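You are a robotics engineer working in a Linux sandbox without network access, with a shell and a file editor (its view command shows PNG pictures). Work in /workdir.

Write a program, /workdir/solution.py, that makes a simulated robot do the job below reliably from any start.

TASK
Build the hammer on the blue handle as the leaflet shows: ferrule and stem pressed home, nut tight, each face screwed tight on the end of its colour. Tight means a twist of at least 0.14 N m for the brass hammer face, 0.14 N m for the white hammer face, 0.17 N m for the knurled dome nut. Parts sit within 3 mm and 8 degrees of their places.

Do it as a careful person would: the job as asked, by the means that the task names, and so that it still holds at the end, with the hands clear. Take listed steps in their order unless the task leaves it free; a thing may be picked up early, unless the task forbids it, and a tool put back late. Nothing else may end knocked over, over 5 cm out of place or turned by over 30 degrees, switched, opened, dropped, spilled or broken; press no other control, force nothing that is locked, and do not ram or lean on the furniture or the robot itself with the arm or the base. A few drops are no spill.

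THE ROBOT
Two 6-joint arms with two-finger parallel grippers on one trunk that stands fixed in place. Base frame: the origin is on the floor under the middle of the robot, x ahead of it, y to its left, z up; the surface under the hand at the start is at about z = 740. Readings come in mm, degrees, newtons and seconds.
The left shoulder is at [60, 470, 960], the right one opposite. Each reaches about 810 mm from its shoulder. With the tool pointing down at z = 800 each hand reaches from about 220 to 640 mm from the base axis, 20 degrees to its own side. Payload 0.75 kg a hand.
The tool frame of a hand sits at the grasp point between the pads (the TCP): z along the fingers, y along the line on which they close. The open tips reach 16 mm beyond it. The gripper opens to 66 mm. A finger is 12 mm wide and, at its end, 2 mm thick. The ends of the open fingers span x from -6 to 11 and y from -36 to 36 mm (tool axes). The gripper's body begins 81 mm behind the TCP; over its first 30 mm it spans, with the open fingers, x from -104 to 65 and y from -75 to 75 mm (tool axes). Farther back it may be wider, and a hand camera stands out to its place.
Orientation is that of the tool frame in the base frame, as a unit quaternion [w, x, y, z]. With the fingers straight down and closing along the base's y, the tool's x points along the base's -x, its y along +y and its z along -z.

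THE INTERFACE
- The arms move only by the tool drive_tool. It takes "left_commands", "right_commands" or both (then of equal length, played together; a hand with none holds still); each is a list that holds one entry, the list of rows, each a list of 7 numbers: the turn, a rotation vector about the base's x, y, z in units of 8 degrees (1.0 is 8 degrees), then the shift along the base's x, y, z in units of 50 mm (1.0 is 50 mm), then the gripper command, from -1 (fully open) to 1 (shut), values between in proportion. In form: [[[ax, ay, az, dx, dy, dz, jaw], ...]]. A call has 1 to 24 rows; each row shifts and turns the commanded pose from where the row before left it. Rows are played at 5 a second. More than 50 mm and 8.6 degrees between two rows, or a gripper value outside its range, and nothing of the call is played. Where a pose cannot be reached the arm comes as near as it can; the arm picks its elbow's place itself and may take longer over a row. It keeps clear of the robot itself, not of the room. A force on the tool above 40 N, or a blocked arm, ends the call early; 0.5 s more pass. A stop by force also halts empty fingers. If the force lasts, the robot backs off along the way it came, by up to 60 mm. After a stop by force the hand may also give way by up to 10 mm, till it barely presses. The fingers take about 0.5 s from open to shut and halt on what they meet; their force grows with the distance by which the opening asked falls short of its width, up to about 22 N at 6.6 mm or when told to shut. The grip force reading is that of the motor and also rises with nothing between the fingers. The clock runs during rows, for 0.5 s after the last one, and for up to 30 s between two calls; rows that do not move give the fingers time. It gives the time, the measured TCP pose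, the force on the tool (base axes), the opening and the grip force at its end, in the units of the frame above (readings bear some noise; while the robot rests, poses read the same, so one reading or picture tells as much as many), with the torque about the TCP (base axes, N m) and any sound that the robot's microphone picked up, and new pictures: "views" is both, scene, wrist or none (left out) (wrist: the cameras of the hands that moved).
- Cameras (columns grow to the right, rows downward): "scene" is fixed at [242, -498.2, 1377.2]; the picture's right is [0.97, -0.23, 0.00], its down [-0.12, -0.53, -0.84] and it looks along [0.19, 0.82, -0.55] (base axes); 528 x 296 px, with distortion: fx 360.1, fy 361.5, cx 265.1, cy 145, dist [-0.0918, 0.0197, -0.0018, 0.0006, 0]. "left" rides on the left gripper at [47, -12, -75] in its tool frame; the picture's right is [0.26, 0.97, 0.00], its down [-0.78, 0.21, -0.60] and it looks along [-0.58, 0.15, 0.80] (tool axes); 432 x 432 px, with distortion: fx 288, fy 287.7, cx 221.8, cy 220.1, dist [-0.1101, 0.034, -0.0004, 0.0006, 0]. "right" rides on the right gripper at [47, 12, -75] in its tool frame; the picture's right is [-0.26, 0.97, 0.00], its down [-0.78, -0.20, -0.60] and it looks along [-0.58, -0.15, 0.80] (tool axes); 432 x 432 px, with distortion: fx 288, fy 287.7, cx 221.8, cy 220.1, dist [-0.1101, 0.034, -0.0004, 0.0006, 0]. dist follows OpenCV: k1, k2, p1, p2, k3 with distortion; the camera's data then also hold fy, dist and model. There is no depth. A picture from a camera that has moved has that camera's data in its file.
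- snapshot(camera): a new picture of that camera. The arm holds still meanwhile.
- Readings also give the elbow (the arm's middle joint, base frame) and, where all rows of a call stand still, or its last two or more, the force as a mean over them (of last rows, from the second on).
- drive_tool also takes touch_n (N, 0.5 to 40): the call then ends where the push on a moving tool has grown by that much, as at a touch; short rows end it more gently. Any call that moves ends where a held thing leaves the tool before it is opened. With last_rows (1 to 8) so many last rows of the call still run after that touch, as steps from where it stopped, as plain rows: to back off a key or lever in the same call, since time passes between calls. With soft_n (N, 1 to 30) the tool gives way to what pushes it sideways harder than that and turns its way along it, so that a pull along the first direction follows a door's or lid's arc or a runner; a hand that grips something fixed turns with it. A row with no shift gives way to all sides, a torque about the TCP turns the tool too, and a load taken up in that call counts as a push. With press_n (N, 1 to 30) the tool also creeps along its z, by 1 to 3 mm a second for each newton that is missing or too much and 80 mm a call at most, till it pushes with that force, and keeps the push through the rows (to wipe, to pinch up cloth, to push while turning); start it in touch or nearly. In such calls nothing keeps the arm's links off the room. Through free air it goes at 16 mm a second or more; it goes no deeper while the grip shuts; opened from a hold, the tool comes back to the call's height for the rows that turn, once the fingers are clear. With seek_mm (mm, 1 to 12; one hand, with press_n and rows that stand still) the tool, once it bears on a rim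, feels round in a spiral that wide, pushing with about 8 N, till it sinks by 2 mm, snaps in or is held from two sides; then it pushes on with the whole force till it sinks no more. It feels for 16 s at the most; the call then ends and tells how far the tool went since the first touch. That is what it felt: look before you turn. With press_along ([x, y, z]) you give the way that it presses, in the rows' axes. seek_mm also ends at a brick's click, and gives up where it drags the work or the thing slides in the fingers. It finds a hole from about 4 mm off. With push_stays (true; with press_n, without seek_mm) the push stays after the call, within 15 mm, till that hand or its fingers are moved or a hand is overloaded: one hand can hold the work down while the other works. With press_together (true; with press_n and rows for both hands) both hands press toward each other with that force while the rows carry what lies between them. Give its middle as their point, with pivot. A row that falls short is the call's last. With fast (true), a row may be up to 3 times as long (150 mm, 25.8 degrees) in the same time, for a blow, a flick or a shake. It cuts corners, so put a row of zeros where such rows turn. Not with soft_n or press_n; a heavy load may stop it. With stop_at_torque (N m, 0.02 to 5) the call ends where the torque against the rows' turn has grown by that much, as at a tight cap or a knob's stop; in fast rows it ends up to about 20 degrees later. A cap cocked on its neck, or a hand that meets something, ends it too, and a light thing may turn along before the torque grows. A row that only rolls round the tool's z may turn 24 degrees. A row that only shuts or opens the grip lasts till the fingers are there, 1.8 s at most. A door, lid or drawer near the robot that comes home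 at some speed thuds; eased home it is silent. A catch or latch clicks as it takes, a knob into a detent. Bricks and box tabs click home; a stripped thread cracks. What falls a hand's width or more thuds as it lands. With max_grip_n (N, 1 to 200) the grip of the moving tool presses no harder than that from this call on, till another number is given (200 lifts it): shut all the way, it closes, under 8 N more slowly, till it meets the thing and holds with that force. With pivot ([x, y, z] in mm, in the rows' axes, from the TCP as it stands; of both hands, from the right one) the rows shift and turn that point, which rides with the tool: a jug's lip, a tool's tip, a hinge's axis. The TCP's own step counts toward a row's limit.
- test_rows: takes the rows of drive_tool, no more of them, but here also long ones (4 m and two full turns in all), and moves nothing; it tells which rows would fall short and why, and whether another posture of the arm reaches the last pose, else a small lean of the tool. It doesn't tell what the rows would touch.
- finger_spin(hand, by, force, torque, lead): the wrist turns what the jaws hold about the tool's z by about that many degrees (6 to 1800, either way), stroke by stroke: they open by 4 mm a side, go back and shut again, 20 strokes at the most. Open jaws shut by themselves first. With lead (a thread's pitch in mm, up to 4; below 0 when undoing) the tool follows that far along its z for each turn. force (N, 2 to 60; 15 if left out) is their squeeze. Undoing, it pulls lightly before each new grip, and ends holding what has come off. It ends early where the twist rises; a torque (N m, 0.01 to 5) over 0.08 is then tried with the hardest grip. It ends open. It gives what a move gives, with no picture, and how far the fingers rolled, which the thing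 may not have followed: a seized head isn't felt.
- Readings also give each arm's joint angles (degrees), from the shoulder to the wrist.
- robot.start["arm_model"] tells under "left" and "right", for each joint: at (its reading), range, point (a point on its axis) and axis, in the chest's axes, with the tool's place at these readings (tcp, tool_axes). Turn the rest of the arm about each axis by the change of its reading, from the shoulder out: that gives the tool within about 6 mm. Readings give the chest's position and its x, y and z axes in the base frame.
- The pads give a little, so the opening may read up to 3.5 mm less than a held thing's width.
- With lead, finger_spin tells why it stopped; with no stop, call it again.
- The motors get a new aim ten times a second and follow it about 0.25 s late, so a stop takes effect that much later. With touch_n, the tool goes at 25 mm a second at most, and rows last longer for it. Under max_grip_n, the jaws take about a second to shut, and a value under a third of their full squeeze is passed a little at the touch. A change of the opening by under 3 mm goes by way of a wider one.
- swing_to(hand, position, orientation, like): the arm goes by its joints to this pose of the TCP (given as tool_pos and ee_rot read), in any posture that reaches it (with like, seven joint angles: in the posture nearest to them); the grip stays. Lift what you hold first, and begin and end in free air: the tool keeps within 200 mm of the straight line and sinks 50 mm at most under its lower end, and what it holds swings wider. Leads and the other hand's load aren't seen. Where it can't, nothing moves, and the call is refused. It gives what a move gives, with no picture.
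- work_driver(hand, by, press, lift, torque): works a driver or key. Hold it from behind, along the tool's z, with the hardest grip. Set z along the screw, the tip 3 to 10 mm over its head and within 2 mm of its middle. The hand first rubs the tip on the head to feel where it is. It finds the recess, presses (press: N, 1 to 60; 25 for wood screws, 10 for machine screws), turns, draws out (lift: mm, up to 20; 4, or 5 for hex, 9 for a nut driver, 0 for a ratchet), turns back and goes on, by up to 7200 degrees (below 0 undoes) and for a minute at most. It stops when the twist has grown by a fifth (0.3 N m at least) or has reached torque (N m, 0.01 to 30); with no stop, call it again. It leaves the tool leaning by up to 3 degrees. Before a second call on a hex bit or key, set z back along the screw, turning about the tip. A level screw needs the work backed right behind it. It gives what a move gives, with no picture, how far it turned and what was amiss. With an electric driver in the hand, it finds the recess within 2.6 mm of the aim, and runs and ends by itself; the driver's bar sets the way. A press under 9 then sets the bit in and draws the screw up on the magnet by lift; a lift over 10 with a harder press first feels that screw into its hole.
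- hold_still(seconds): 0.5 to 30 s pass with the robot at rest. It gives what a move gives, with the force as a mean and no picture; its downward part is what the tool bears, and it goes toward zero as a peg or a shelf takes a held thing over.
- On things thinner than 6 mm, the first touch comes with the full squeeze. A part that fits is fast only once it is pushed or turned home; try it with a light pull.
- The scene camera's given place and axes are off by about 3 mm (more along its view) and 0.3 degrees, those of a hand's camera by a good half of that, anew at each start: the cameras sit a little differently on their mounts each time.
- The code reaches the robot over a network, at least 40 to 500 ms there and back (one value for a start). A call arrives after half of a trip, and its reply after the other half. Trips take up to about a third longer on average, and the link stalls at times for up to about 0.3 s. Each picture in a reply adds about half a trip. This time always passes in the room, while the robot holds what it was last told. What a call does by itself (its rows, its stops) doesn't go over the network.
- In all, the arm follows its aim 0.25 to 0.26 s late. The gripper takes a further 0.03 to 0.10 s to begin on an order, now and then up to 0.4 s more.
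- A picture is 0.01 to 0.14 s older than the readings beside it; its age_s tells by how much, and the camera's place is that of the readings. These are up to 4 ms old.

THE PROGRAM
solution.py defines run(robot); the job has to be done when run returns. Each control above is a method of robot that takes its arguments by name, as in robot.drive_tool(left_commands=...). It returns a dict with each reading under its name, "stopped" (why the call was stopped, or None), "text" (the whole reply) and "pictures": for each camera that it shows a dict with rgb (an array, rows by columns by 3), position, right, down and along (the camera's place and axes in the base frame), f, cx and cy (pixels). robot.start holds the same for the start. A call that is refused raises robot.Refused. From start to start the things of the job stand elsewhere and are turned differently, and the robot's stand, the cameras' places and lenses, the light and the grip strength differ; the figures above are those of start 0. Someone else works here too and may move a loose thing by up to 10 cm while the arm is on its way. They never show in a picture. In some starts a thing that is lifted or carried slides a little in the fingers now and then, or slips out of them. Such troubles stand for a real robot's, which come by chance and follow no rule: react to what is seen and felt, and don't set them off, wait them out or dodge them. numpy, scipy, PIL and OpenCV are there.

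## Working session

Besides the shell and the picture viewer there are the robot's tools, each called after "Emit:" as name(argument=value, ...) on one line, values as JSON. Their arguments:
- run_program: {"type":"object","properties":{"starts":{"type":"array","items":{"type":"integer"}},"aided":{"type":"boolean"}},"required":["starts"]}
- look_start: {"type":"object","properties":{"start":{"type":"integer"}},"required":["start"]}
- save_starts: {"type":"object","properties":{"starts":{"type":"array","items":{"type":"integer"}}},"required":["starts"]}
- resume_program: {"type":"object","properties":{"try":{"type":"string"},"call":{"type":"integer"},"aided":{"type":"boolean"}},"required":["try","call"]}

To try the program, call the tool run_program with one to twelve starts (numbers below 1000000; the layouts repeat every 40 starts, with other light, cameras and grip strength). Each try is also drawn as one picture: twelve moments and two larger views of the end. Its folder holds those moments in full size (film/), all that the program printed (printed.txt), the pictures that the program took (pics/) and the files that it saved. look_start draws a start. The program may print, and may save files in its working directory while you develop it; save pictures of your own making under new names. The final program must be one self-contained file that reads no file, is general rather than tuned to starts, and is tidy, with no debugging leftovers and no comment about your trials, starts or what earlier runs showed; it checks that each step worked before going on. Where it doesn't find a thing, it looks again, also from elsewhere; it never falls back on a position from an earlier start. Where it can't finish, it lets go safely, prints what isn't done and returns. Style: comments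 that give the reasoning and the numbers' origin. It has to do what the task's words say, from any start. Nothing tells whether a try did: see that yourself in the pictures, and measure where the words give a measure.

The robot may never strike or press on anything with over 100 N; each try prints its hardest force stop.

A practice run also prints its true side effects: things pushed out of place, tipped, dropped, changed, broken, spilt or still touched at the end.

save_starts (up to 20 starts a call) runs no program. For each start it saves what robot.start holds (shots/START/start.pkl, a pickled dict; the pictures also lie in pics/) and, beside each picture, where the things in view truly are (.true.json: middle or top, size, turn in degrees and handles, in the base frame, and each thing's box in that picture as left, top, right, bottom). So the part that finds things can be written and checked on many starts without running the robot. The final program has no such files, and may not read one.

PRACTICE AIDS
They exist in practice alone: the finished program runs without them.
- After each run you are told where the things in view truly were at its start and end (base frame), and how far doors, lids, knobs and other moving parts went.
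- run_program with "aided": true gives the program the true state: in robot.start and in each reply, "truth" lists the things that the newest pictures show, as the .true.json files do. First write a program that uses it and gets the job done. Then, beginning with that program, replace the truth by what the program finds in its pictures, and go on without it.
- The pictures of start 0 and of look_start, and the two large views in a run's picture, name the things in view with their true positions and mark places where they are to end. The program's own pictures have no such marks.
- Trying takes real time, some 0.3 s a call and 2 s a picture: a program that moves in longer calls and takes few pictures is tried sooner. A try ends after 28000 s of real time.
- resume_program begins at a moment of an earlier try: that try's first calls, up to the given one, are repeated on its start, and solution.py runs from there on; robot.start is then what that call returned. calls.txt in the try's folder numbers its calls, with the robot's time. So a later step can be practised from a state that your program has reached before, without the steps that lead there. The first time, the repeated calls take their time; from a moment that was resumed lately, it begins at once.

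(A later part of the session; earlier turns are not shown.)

Emit:
run_program(starts=[619163,81687,21987,376309,336650,745555,387780,189106,479612,330013])

```text
start 619163: the program ran to its end; ended at 1717 s after 968 calls; force stops 0; side effects: none; picture: runs/060_start619163/film.png
truly, at the start (base frame, mm): copper neck sleeve middle [267.0, -48.0, 752.0], turned -70.0 degrees; black hammer head middle [477.0, -80.0, 775.0], turned 105.0 degrees; hammer ferrule middle [319.0, 271.0, 760.0], turned -30.0 degrees; steel hammer stem middle [366.0, 281.0, 806.0], turned 7.0 degrees; knurled dome nut middle [499.0, -155.0, 763.0], turned -68.0 degrees; brass hammer face middle [340.0, 6.0, 763.0], turned -34.0 degrees; white hammer face middle [505.0, 55.0, 763.0], turned -177.0 degrees; drilled hammer handle middle [435.0, 55.0, 833.0], turned -90.0 degrees; steel holding block middle [435.0, 55.0, 772.0], turned -90.0 degrees; hammer parts board middle [425.0, 55.0, 761.0], turned -90.0 degrees; orange tin lid middle [350.0, -248.0, 747.0], turned -90.0 degrees; orange tin lid middle [440.0, -248.0, 747.0], turned -90.0 degrees; small wax tin middle [350.0, -335.0, 758.0], turned -90.0 degrees; small wax tin middle [440.0, -335.0, 758.0], turned -90.0 degrees; polish bottle middle [350.0, -415.0, 783.0], turned -90.0 degrees; hammer leaflet middle [699.0, 34.0, 875.0], turned -91.0 degrees
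truly, at the end (base frame, mm): copper neck sleeve middle [434.0, 55.0, 928.0], turned 89.0 degrees; black hammer head middle [435.0, 56.0, 958.0], turned 96.0 degrees; hammer ferrule middle [434.0, 56.0, 901.0], turned -28.0 degrees; steel hammer stem middle [434.0, 56.0, 929.0], turned -148.0 degrees; knurled dome nut middle [434.0, 55.0, 980.0], turned -100.0 degrees; brass hammer face middle [435.0, 22.0, 958.0], turned 0.0 degrees; white hammer face middle [435.0, 89.0, 958.0], turned 0.0 degrees; polish bottle middle [440.0, -415.0, 783.0], turned -90.0 degrees; polish bottle middle [350.0, -415.0, 783.0], turned -90.0 degrees; small wax tin middle [440.0, -335.0, 758.0], turned -90.0 degrees; yellow duster middle [393.0, 487.0, 761.0], its own corners [[438.0, 379.0, 741.0], [432.0, 458.0, 741.0], [341.0, 576.0, 743.0], [391.0, 396.0, 750.0]], 19% lying open; brown polish stand middle [540.0, -356.0, 755.0], turned -90.0 degrees; small wax tin middle [350.0, -335.0, 758.0], turned -90.0 degrees; orange tin lid middle [440.0, -248.0, 747.0], turned -90.0 degrees; pink cloth middle [636.0, 434.0, 764.0], its own corners [[641.0, 541.0, 741.0], [630.0, 447.0, 741.0], [574.0, 396.0, 782.0], [620.0, 500.0, 751.0]], 23% lying open; orange tin lid middle [350.0, -248.0, 747.0], turned -90.0 degrees
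Trouble: stopped in row 8 (left hand): the held thing left the tool; the commanded pose is now the measured one
Trouble: stopped in row 8 (left hand): the held thing left the tool; the commanded pose is now the measured one
Trouble: the nut cannot be put on as it lies in the left hand
The hammer is built.

start 81687: the program ran to its end; ended at 1408 s after 825 calls; force stops 0; side effects: none; picture: runs/060_start81687/film.png
truly, at the start (base frame, mm): copper neck sleeve middle [437.0, 315.0, 752.0], turned 3.0 degrees; black hammer head middle [427.0, -80.0, 775.0], turned 107.0 degrees; hammer ferrule middle [389.0, 188.0, 760.0], turned -22.0 degrees; steel hammer stem middle [295.0, -42.0, 806.0], turned -161.0 degrees; knurled dome nut middle [292.0, -145.0, 763.0], turned -125.0 degrees; brass hammer face middle [468.0, 36.0, 763.0], turned 64.0 degrees; white hammer face middle [384.0, -189.0, 751.0], turned 43.0 degrees; drilled hammer handle middle [385.0, 55.0, 833.0], turned -90.0 degrees; steel holding block middle [385.0, 55.0, 772.0], turned -90.0 degrees; hammer parts board middle [375.0, 55.0, 761.0], turned -90.0 degrees; yellow duster middle [342.0, 487.0, 761.0], its own corners [[388.0, 379.0, 741.0], [382.0, 458.0, 741.0], [291.0, 576.0, 743.0], [341.0, 396.0, 750.0]], 19% lying open; orange tin lid middle [300.0, -248.0, 747.0], turned -90.0 degrees; hammer leaflet middle [656.0, 68.0, 875.0], turned -88.0 degrees; orange tin lid middle [390.0, -248.0, 747.0], turned -90.0 degrees; pink cloth middle [586.0, 434.0, 764.0], its own corners [[591.0, 541.0, 741.0], [580.0, 448.0, 741.0], [523.0, 396.0, 782.0], [569.0, 501.0, 751.0]], 23% lying open; small wax tin middle [300.0, -335.0, 758.0], turned -90.0 degrees
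truly, at the end (base frame, mm): copper neck sleeve middle [384.0, 56.0, 928.0], turned -64.0 degrees; black hammer head middle [384.0, 56.0, 958.0], turned 92.0 degrees; hammer ferrule middle [384.0, 56.0, 901.0], turned -25.0 degrees; steel hammer stem middle [384.0, 56.0, 929.0], turned -163.0 degrees; knurled dome nut middle [384.0, 56.0, 980.0], turned 166.0 degrees; brass hammer face middle [384.0, 22.0, 958.0], turned -180.0 degrees; white hammer face middle [383.0, 89.0, 958.0], turned -180.0 degrees; brown polish stand middle [490.0, -356.0, 755.0], turned -90.0 degrees; small wax tin middle [390.0, -335.0, 758.0], turned -90.0 degrees; pink cloth middle [586.0, 434.0, 764.0], its own corners [[591.0, 541.0, 741.0], [580.0, 448.0, 741.0], [523.0, 396.0, 782.0], [569.0, 501.0, 751.0]], 23% lying open; orange tin lid middle [390.0, -248.0, 747.0], turned -90.0 degrees; yellow duster middle [342.0, 487.0, 761.0], its own corners [[388.0, 379.0, 741.0], [382.0, 458.0, 741.0], [291.0, 576.0, 743.0], [341.0, 396.0, 750.0]], 19% lying open; orange tin lid middle [300.0, -248.0, 747.0], turned -90.0 degrees; drilled hammer handle middle [384.0, 56.0, 833.0], turned -93.0 degrees; square wooden tray middle [680.0, -355.0, 757.0], turned -90.0 degrees; hammer leaflet middle [656.0, 68.0, 875.0], turned -88.0 degrees
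The hammer is built.

start 21987: the program ran to its end; ended at 1910 s after 1058 calls; force stops 0; side effects: none; picture: runs/060_start21987/film.png
truly, at the start (base frame, mm): copper neck sleeve middle [442.0, 284.0, 771.0], turned 46.0 degrees; black hammer head middle [527.0, -80.0, 775.0], turned 106.0 degrees; hammer ferrule middle [384.0, 212.0, 760.0], turned 21.0 degrees; steel hammer stem middle [431.0, 207.0, 806.0], turned 175.0 degrees; knurled dome nut middle [456.0, -118.0, 763.0], turned -179.0 degrees; brass hammer face middle [448.0, -201.0, 751.0], turned 59.0 degrees; white hammer face middle [362.0, -207.0, 754.0], turned 168.0 degrees; drilled hammer handle middle [485.0, 55.0, 833.0], turned -90.0 degrees; orange tin lid middle [349.0, -260.0, 747.0], turned -83.0 degrees; steel holding block middle [485.0, 55.0, 772.0], turned -90.0 degrees; hammer parts board middle [475.0, 55.0, 761.0], turned -90.0 degrees; orange tin lid middle [483.0, -262.0, 747.0], turned -101.0 degrees; small wax tin middle [400.0, -335.0, 758.0], turned -90.0 degrees; small wax tin middle [490.0, -335.0, 758.0], turned -90.0 degrees
truly, at the end (base frame, mm): copper neck sleeve middle [483.0, 54.0, 928.0], turned 146.0 degrees; black hammer head middle [483.0, 55.0, 958.0], turned 92.0 degrees; hammer ferrule middle [484.0, 55.0, 901.0], turned -46.0 degrees; steel hammer stem middle [484.0, 54.0, 929.0], turned -95.0 degrees; knurled dome nut middle [484.0, 54.0, 980.0], turned 98.0 degrees; brass hammer face middle [483.0, 21.0, 958.0], turned 0.0 degrees; white hammer face middle [483.0, 88.0, 958.0], turned 0.0 degrees; polish bottle middle [490.0, -415.0, 783.0], turned -90.0 degrees; small wax tin middle [490.0, -335.0, 758.0],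 turned -90.0 degrees; small wax tin middle [400.0, -335.0, 758.0], turned -90.0 degrees; yellow duster middle [443.0, 487.0, 761.0], its own corners [[488.0, 379.0, 741.0], [482.0, 458.0, 741.0], [391.0, 576.0, 743.0], [441.0, 396.0, 750.0]], 19% lying open; orange tin lid middle [483.0, -262.0, 747.0], turned -101.0 degrees; brown polish stand middle [590.0, -356.0, 755.0], turned -90.0 degrees; orange tin lid middle [349.0, -260.0, 747.0], turned -83.0 degrees; pink cloth middle [686.0, 434.0, 764.0], its own corners [[691.0, 541.0, 741.0], [680.0, 447.0, 741.0], [624.0, 396.0, 782.0], [670.0, 500.0, 751.0]], 23% lying open; drilled hammer handle middle [484.0, 55.0, 833.0], turned -98.0 degrees
The hammer is built.

start 376309: the program ran to its end; ended at 1443 s after 812 calls; force stops 0; side effects: none; picture: runs/060_start376309/film.png
truly, at the start (base frame, mm): copper neck sleeve middle [561.0, -14.0, 759.0], turned 171.0 degrees; black hammer head middle [477.0, -30.0, 775.0], turned 110.0 degrees; hammer ferrule middle [416.0, 356.0, 748.0], turned -178.0 degrees; steel hammer stem middle [495.0, 212.0, 806.0], turned 32.0 degrees; knurled dome nut middle [374.0, -74.0, 763.0], turned -122.0 degrees; brass hammer face middle [418.0, -180.0, 756.0], turned 70.0 degrees; white hammer face middle [315.0, 153.0, 763.0], turned 52.0 degrees; drilled hammer handle middle [435.0, 105.0, 833.0], turned -90.0 degrees; orange tin lid middle [350.0, -198.0, 747.0], turned -90.0 degrees; steel holding block middle [435.0, 105.0, 772.0], turned -90.0 degrees; orange tin lid middle [447.0, -203.0, 747.0], turned -92.0 degrees; hammer parts board middle [425.0, 105.0, 761.0], turned -90.0 degrees; small wax tin middle [350.0, -285.0, 758.0],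 turned -90.0 degrees; small wax tin middle [440.0, -285.0, 758.0], turned -90.0 degrees; polish bottle middle [350.0, -365.0, 783.0], turned -90.0 degrees; polish bottle middle [440.0, -365.0, 783.0], turned -90.0 degrees
truly, at the end (base frame, mm): copper neck sleeve middle [434.0, 105.0, 928.0], turned -176.0 degrees; black hammer head middle [434.0, 106.0, 958.0], turned 88.0 degrees; hammer ferrule middle [434.0, 105.0, 901.0], turned 127.0 degrees; steel hammer stem middle [434.0, 105.0, 929.0], turned -95.0 degrees; knurled dome nut middle [434.0, 105.0, 980.0], turned 160.0 degrees; brass hammer face middle [434.0, 72.0, 958.0], turned 180.0 degrees; white hammer face middle [434.0, 139.0, 958.0], turned 0.0 degrees; polish bottle middle [440.0, -365.0, 783.0], turned -90.0 degrees; polish bottle middle [350.0, -365.0, 783.0], turned -90.0 degrees; small wax tin middle [440.0, -285.0, 758.0], turned -90.0 degrees; brown polish stand middle [540.0, -306.0, 755.0], turned -90.0 degrees; small wax tin middle [350.0, -285.0, 758.0], turned -90.0 degrees; drilled hammer handle middle [434.0, 105.0, 833.0], turned -93.0 degrees; yellow duster middle [393.0, 537.0, 761.0], its own corners [[438.0, 429.0, 741.0], [432.0, 508.0, 741.0], [341.0, 626.0, 743.0], [391.0, 446.0, 750.0]], 19% lying open; orange tin lid middle [447.0, -203.0, 747.0], turned -92.0 degrees; pink cloth middle [636.0, 484.0, 764.0], its own corners [[641.0, 591.0, 741.0], [630.0, 497.0, 741.0], [574.0, 446.0, 782.0], [620.0, 550.0, 751.0]], 23% lying open
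Trouble: the left hand shut to 0 mm on the nut
The hammer is built.

start 336650: the program ran to its end; ended at 1271 s after 700 calls; force stops 0; side effects: none; picture: runs/060_start336650/film.png
truly, at the start (base frame, mm): copper neck sleeve middle [524.0, 283.0, 771.0], turned -104.0 degrees; black hammer head middle [477.0, 20.0, 775.0], turned 111.0 degrees; hammer ferrule middle [313.0, 245.0, 760.0], turned -116.0 degrees; steel hammer stem middle [508.0, 182.0, 806.0], turned 15.0 degrees; knurled dome nut middle [392.0, -20.0, 763.0], turned 148.0 degrees; brass hammer face middle [414.0, 29.0, 763.0], turned 141.0 degrees; white hammer face middle [385.0, -102.0, 755.0], turned -177.0 degrees; drilled hammer handle middle [435.0, 155.0, 833.0], turned -90.0 degrees; orange tin lid middle [350.0, -148.0, 747.0], turned -90.0 degrees; orange tin lid middle [440.0, -148.0, 747.0], turned -90.0 degrees; small wax tin middle [350.0, -235.0, 758.0], turned -90.0 degrees; steel holding block middle [435.0, 155.0, 772.0], turned -90.0 degrees; small wax tin middle [440.0, -235.0, 758.0], turned -90.0 degrees; hammer parts board middle [425.0, 155.0, 761.0], turned -90.0 degrees; polish bottle middle [350.0, -315.0, 783.0], turned -90.0 degrees; polish bottle middle [440.0, -315.0, 783.0], turned -90.0 degrees
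truly, at the end (base frame, mm): copper neck sleeve middle [434.0, 155.0, 928.0], turned -106.0 degrees; black hammer head middle [433.0, 155.0, 958.0], turned 83.0 degrees; hammer ferrule middle [433.0, 155.0, 901.0], turned -93.0 degrees; steel hammer stem middle [433.0, 155.0, 929.0], turned -20.0 degrees; knurled dome nut middle [433.0, 155.0, 980.0], turned 15.0 degrees; brass hammer face middle [433.0, 122.0, 958.0], turned 179.0 degrees; white hammer face middle [434.0, 188.0, 958.0], turned 179.0 degrees; polish bottle middle [440.0, -315.0, 783.0], turned -90.0 degrees; drilled hammer handle middle [433.0, 155.0, 833.0], turned -89.0 degrees; polish bottle middle [350.0, -315.0, 783.0], turned -90.0 degrees; small wax tin middle [440.0, -235.0, 758.0], turned -90.0 degrees; brown polish stand middle [540.0, -256.0, 755.0], turned -90.0 degrees; small wax tin middle [350.0, -235.0, 758.0], turned -90.0 degrees; steel holding block middle [434.0, 155.0, 772.0], turned -90.0 degrees; hammer parts board middle [425.0, 155.0, 761.0], turned -90.0 degrees; yellow duster middle [392.0, 587.0, 761.0], its own corners [[438.0, 479.0, 741.0], [432.0, 558.0, 741.0], [341.0, 676.0, 743.0], [390.0, 496.0, 750.0]], 19% lying open
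The hammer is built.

start 745555: the program ran to its end; ended at 1767 s after 907 calls; force stops 0; side effects: none; picture: runs/060_start745555/film.png
truly, at the start (base frame, mm): copper neck sleeve middle [359.0, -42.0, 771.0], turned 54.0 degrees; black hammer head middle [527.0, -80.0, 775.0], turned 101.0 degrees; hammer ferrule middle [375.0, 115.0, 760.0], turned 106.0 degrees; steel hammer stem middle [370.0, 59.0, 806.0], turned -68.0 degrees; knurled dome nut middle [362.0, 12.0, 763.0], turned 22.0 degrees; brass hammer face middle [555.0, 140.0, 763.0], turned 84.0 degrees; white hammer face middle [370.0, -137.0, 763.0], turned 29.0 degrees; drilled hammer handle middle [485.0, 55.0, 833.0], turned -90.0 degrees; steel holding block middle [485.0, 55.0, 772.0], turned -90.0 degrees; hammer parts board middle [475.0, 55.0, 761.0], turned -90.0 degrees; orange tin lid middle [400.0, -248.0, 747.0], turned -90.0 degrees; small wax tin middle [400.0, -335.0, 758.0], turned -90.0 degrees; orange tin lid middle [490.0, -248.0, 747.0], turned -90.0 degrees; small wax tin middle [490.0, -335.0, 758.0], turned -90.0 degrees; polish bottle middle [400.0, -415.0, 783.0], turned -90.0 degrees
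truly, at the end (base frame, mm): copper neck sleeve middle [484.0, 55.0, 928.0], turned 65.0 degrees; black hammer head middle [484.0, 54.0, 958.0], turned 93.0 degrees; hammer ferrule middle [484.0, 55.0, 901.0], turned -158.0 degrees; steel hammer stem middle [484.0, 55.0, 929.0], turned -119.0 degrees; knurled dome nut middle [484.0, 55.0, 980.0], turned -15.0 degrees; brass hammer face middle [483.0, 21.0, 958.0], turned -2.0 degrees; white hammer face middle [484.0, 88.0, 958.0], turned -1.0 degrees; polish bottle middle [490.0, -415.0, 783.0], turned -90.0 degrees; polish bottle middle [400.0, -415.0, 783.0], turned -90.0 degrees; small wax tin middle [490.0, -335.0, 758.0], turned -90.0 degrees; small wax tin middle [400.0, -335.0, 758.0], turned -90.0 degrees; yellow duster middle [443.0, 487.0, 761.0], its own corners [[488.0, 379.0, 741.0], [482.0, 458.0, 741.0], [391.0, 576.0, 743.0], [441.0, 396.0, 750.0]], 19% lying open; orange tin lid middle [490.0, -248.0, 747.0], turned -90.0 degrees; orange tin lid middle [400.0, -248.0, 747.0], turned -90.0 degrees; brown polish stand middle [590.0, -356.0, 755.0], turned -90.0 degrees; pink cloth middle [686.0, 434.0, 764.0], its own corners [[691.0, 541.0, 741.0], [680.0, 447.0, 741.0], [624.0, 396.0, 782.0], [670.0, 500.0, 751.0]], 23% lying open
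Trouble: stopped in row 8 (left hand): the held thing left the tool; the commanded pose is now the measured one
Trouble: the nut cannot be put on as it lies in the left hand
The hammer is built.

start 387780: the program ran to its end; ended at 1464 s after 960 calls; force stops 0; side effects: none; picture: runs/060_start387780/film.png
truly, at the start (base frame, mm): copper neck sleeve middle [315.0, 58.0, 751.0], turned 85.0 degrees; black hammer head middle [527.0, -80.0, 775.0], turned 104.0 degrees; hammer ferrule middle [441.0, 334.0, 746.0], turned -139.0 degrees; steel hammer stem middle [371.0, 187.0, 806.0], turned 156.0 degrees; knurled dome nut middle [432.0, -212.0, 749.0], turned -68.0 degrees; brass hammer face middle [465.0, -76.0, 763.0], turned -5.0 degrees; white hammer face middle [387.0, 115.0, 763.0], turned -18.0 degrees; drilled hammer handle middle [485.0, 55.0, 833.0], turned -90.0 degrees; steel holding block middle [485.0, 55.0, 772.0], turned -90.0 degrees; hammer parts board middle [475.0, 55.0, 761.0], turned -90.0 degrees; yellow duster middle [442.0, 487.0, 761.0], its own corners [[488.0, 379.0, 741.0], [482.0, 458.0, 741.0], [391.0, 576.0, 743.0], [441.0, 396.0, 750.0]], 19% lying open; orange tin lid middle [404.0, -247.0, 747.0], turned -98.0 degrees; orange tin lid middle [490.0, -248.0, 747.0], turned -90.0 degrees; small wax tin middle [400.0, -335.0, 758.0], turned -90.0 degrees
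truly, at the end (base frame, mm): copper neck sleeve middle [483.0, 56.0, 928.0], turned 1.0 degrees; black hammer head middle [483.0, 56.0, 958.0], turned 89.0 degrees; hammer ferrule middle [484.0, 55.0, 901.0], turned 111.0 degrees; steel hammer stem middle [484.0, 55.0, 929.0], turned -112.0 degrees; knurled dome nut middle [484.0, 55.0, 980.0], turned 62.0 degrees; brass hammer face middle [483.0, 23.0, 958.0], turned -1.0 degrees; white hammer face middle [484.0, 89.0, 958.0], turned 179.0 degrees; polish bottle middle [490.0, -415.0, 783.0], turned -90.0 degrees; polish bottle middle [400.0, -415.0, 783.0], turned -90.0 degrees; small wax tin middle [490.0, -335.0, 758.0], turned -90.0 degrees; small wax tin middle [400.0, -335.0, 758.0], turned -90.0 degrees; yellow duster middle [442.0, 487.0, 761.0], its own corners [[488.0, 379.0, 741.0], [482.0, 458.0, 741.0], [391.0, 576.0, 743.0], [441.0, 396.0, 750.0]], 19% lying open; orange tin lid middle [490.0, -248.0, 747.0], turned -90.0 degrees; brown polish stand middle [590.0, -356.0, 755.0], turned -90.0 degrees; orange tin lid middle [404.0, -247.0, 747.0], turned -98.0 degrees; pink cloth middle [686.0, 434.0, 764.0], its own corners [[691.0, 541.0, 741.0], [680.0, 448.0, 741.0], [623.0, 396.0, 782.0], [669.0, 501.0, 751.0]], 23% lying open
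The hammer is built.

start 189106: the program ran to its end; ended at 1688 s after 981 calls; force stops 0; side effects: none; picture: runs/060_start189106/film.png
truly, at the start (base frame, mm): copper neck sleeve middle [354.0, 154.0, 771.0], turned -175.0 degrees; black hammer head middle [527.0, -80.0, 775.0], turned 111.0 degrees; hammer ferrule middle [444.0, 233.0, 760.0], turned 46.0 degrees; steel hammer stem middle [545.0, 258.0, 806.0], turned -151.0 degrees; knurled dome nut middle [399.0, 131.0, 763.0], turned 10.0 degrees; brass hammer face middle [575.0, 6.0, 763.0], turned -73.0 degrees; white hammer face middle [480.0, 153.0, 763.0], turned 98.0 degrees; drilled hammer handle middle [485.0, 55.0, 833.0], turned -90.0 degrees; steel holding block middle [485.0, 55.0, 772.0], turned -90.0 degrees; hammer parts board middle [475.0, 55.0, 761.0], turned -90.0 degrees; orange tin lid middle [400.0, -248.0, 747.0], turned -90.0 degrees; orange tin lid middle [490.0, -248.0, 747.0], turned -90.0 degrees; yellow duster middle [442.0, 487.0, 761.0], its own corners [[488.0, 379.0, 741.0], [482.0, 458.0, 741.0], [391.0, 576.0, 743.0], [441.0, 396.0, 750.0]], 19% lying open; small wax tin middle [400.0, -335.0, 758.0], turned -90.0 degrees; hammer leaflet middle [721.0, 45.0, 875.0], turned -91.0 degrees; small wax tin middle [490.0, -335.0, 758.0], turned -90.0 degrees
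truly, at the end (base frame, mm): copper neck sleeve middle [485.0, 56.0, 928.0], turned -102.0 degrees; black hammer head middle [485.0, 56.0, 958.0], turned 92.0 degrees; hammer ferrule middle [485.0, 56.0, 901.0], turned 100.0 degrees; steel hammer stem middle [485.0, 56.0, 929.0], turned -129.0 degrees; knurled dome nut middle [485.0, 55.0, 980.0], turned 23.0 degrees; brass hammer face middle [485.0, 22.0, 958.0], turned 180.0 degrees; white hammer face middle [484.0, 89.0, 958.0], turned 0.0 degrees; polish bottle middle [490.0, -415.0, 783.0], turned -90.0 degrees; polish bottle middle [400.0, -415.0, 783.0], turned -90.0 degrees; small wax tin middle [490.0, -335.0, 758.0], turned -90.0 degrees; small wax tin middle [400.0, -335.0, 758.0], turned -90.0 degrees; yellow duster middle [442.0, 487.0, 761.0], its own corners [[488.0, 379.0, 741.0], [482.0, 458.0, 741.0], [391.0, 576.0, 743.0], [441.0, 396.0, 750.0]], 19% lying open; orange tin lid middle [490.0, -248.0, 747.0], turned -90.0 degrees; orange tin lid middle [400.0, -248.0, 747.0], turned -90.0 degrees; brown polish stand middle [590.0, -356.0, 755.0], turned -90.0 degrees; pink cloth middle [686.0, 434.0, 764.0], its own corners [[691.0, 541.0, 741.0], [680.0, 448.0, 741.0], [623.0, 396.0, 782.0], [669.0, 501.0, 751.0]], 23% lying open
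Trouble: the left hand shut to 0 mm on the sleeve
Trouble: stopped in row 8 (left hand): the held thing left the tool; the commanded pose is now the measured one
The hammer is built.

start 479612: the program ran to its end; ended at 1360 s after 712 calls; force stops 0; side effects: none; picture: runs/060_start479612/film.png
truly, at the start (base frame, mm): copper neck sleeve middle [427.0, 279.0, 771.0], turned -84.0 degrees; black hammer head middle [477.0, -80.0, 775.0], turned 111.0 degrees; hammer ferrule middle [309.0, 244.0, 760.0], turned 12.0 degrees; steel hammer stem middle [531.0, 101.0, 806.0], turned -43.0 degrees; knurled dome nut middle [333.0, -197.0, 751.0], turned -46.0 degrees; brass hammer face middle [394.0, 212.0, 763.0], turned 52.0 degrees; white hammer face middle [363.0, 69.0, 763.0], turned -99.0 degrees; drilled hammer handle middle [435.0, 55.0, 833.0], turned -90.0 degrees; steel holding block middle [435.0, 55.0, 772.0], turned -90.0 degrees; yellow duster middle [392.0, 487.0, 761.0], its own corners [[438.0, 379.0, 741.0], [432.0, 458.0, 741.0], [341.0, 576.0, 743.0], [391.0, 396.0, 750.0]], 19% lying open; orange tin lid middle [350.0, -248.0, 747.0], turned -90.0 degrees; hammer parts board middle [425.0, 55.0, 761.0], turned -90.0 degrees; orange tin lid middle [440.0, -248.0, 747.0], turned -90.0 degrees; small wax tin middle [350.0, -335.0, 758.0], turned -90.0 degrees; small wax tin middle [440.0, -335.0, 758.0], turned -90.0 degrees
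truly, at the end (base frame, mm): copper neck sleeve middle [434.0, 55.0, 928.0], turned 126.0 degrees; black hammer head middle [434.0, 55.0, 958.0], turned 97.0 degrees; hammer ferrule middle [434.0, 56.0, 901.0], turned 74.0 degrees; steel hammer stem middle [434.0, 56.0, 929.0], turned -77.0 degrees; knurled dome nut middle [434.0, 55.0, 980.0], turned -59.0 degrees; brass hammer face middle [434.0, 22.0, 958.0], turned 1.0 degrees; white hammer face middle [433.0, 88.0, 958.0], turned 1.0 degrees; polish bottle middle [440.0, -415.0, 783.0], turned -90.0 degrees; polish bottle middle [350.0, -415.0, 783.0], turned -90.0 degrees; small wax tin middle [440.0, -335.0, 758.0], turned -90.0 degrees; brown polish stand middle [540.0, -356.0, 755.0], turned -90.0 degrees; small wax tin middle [350.0, -335.0, 758.0], turned -90.0 degrees; yellow duster middle [392.0, 487.0, 761.0], its own corners [[438.0, 379.0, 741.0], [432.0, 458.0, 741.0], [341.0, 576.0, 743.0], [391.0, 396.0, 750.0]], 19% lying open; orange tin lid middle [440.0, -248.0, 747.0], turned -90.0 degrees; orange tin lid middle [350.0, -248.0, 747.0], turned -90.0 degrees; pink cloth middle [636.0, 434.0, 764.0], its own corners [[641.0, 541.0, 741.0], [630.0, 448.0, 741.0], [573.0, 396.0, 782.0], [619.0, 501.0, 751.0]], 23% lying open
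The hammer is built.

start 330013: the program ran to its end; ended at 1275 s after 675 calls; force stops 0; side effects: none; picture: runs/060_start330013/film.png
truly, at the start (base frame, mm): copper neck sleeve middle [499.0, 224.0, 771.0], turned 168.0 degrees; black hammer head middle [477.0, -30.0, 775.0], turned 108.0 degrees; hammer ferrule middle [354.0, 102.0, 760.0], turned -64.0 degrees; steel hammer stem middle [411.0, 300.0, 806.0], turned 119.0 degrees; knurled dome nut middle [317.0, 33.0, 763.0], turned -126.0 degrees; brass hammer face middle [443.0, 213.0, 763.0], turned 145.0 degrees; white hammer face middle [348.0, -59.0, 763.0], turned 50.0 degrees; drilled hammer handle middle [435.0, 105.0, 833.0], turned -90.0 degrees; steel holding block middle [435.0, 105.0, 772.0], turned -90.0 degrees; orange tin lid middle [350.0, -198.0, 747.0], turned -90.0 degrees; hammer parts board middle [425.0, 105.0, 761.0], turned -90.0 degrees; orange tin lid middle [440.0, -198.0, 747.0], turned -90.0 degrees; small wax tin middle [350.0, -285.0, 758.0], turned -90.0 degrees; small wax tin middle [440.0, -285.0, 758.0], turned -90.0 degrees; polish bottle middle [350.0, -365.0, 783.0], turned -90.0 degrees; hammer leaflet middle [684.0, 101.0, 875.0], turned -85.0 degrees
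truly, at the end (base frame, mm): copper neck sleeve middle [434.0, 106.0, 928.0], turned 160.0 degrees; black hammer head middle [434.0, 106.0, 958.0], turned 89.0 degrees; hammer ferrule middle [434.0, 106.0, 901.0], turned -79.0 degrees; steel hammer stem middle [434.0, 106.0, 929.0], turned 172.0 degrees; knurled dome nut middle [434.0, 106.0, 980.0], turned -163.0 degrees; brass hammer face middle [434.0, 73.0, 958.0], turned 180.0 degrees; white hammer face middle [434.0, 139.0, 958.0], turned 0.0 degrees; small wax tin middle [440.0, -285.0, 758.0], turned -90.0 degrees; brown polish stand middle [540.0, -306.0, 755.0], turned -90.0 degrees; small wax tin middle [350.0, -285.0, 758.0], turned -90.0 degrees; drilled hammer handle middle [434.0, 106.0, 833.0], turned -106.0 degrees; yellow duster middle [392.0, 537.0, 761.0], its own corners [[438.0, 429.0, 741.0], [432.0, 508.0, 741.0], [341.0, 626.0, 743.0], [391.0, 446.0, 750.0]], 19% lying open; orange tin lid middle [440.0, -198.0, 747.0], turned -90.0 degrees; orange tin lid middle [350.0, -198.0, 747.0], turned -90.0 degrees; pink cloth middle [636.0, 484.0, 764.0], its own corners [[641.0, 591.0, 741.0], [630.0, 498.0, 741.0], [573.0, 446.0, 782.0], [619.0, 551.0, 751.0]], 23% lying open; steel holding block middle [434.0, 106.0, 772.0], turned -90.0 degrees
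The hammer is built.
```

```bash
cd /workdir; cmp solution.py dev/final_v2.py
```

```text
(no output)
```

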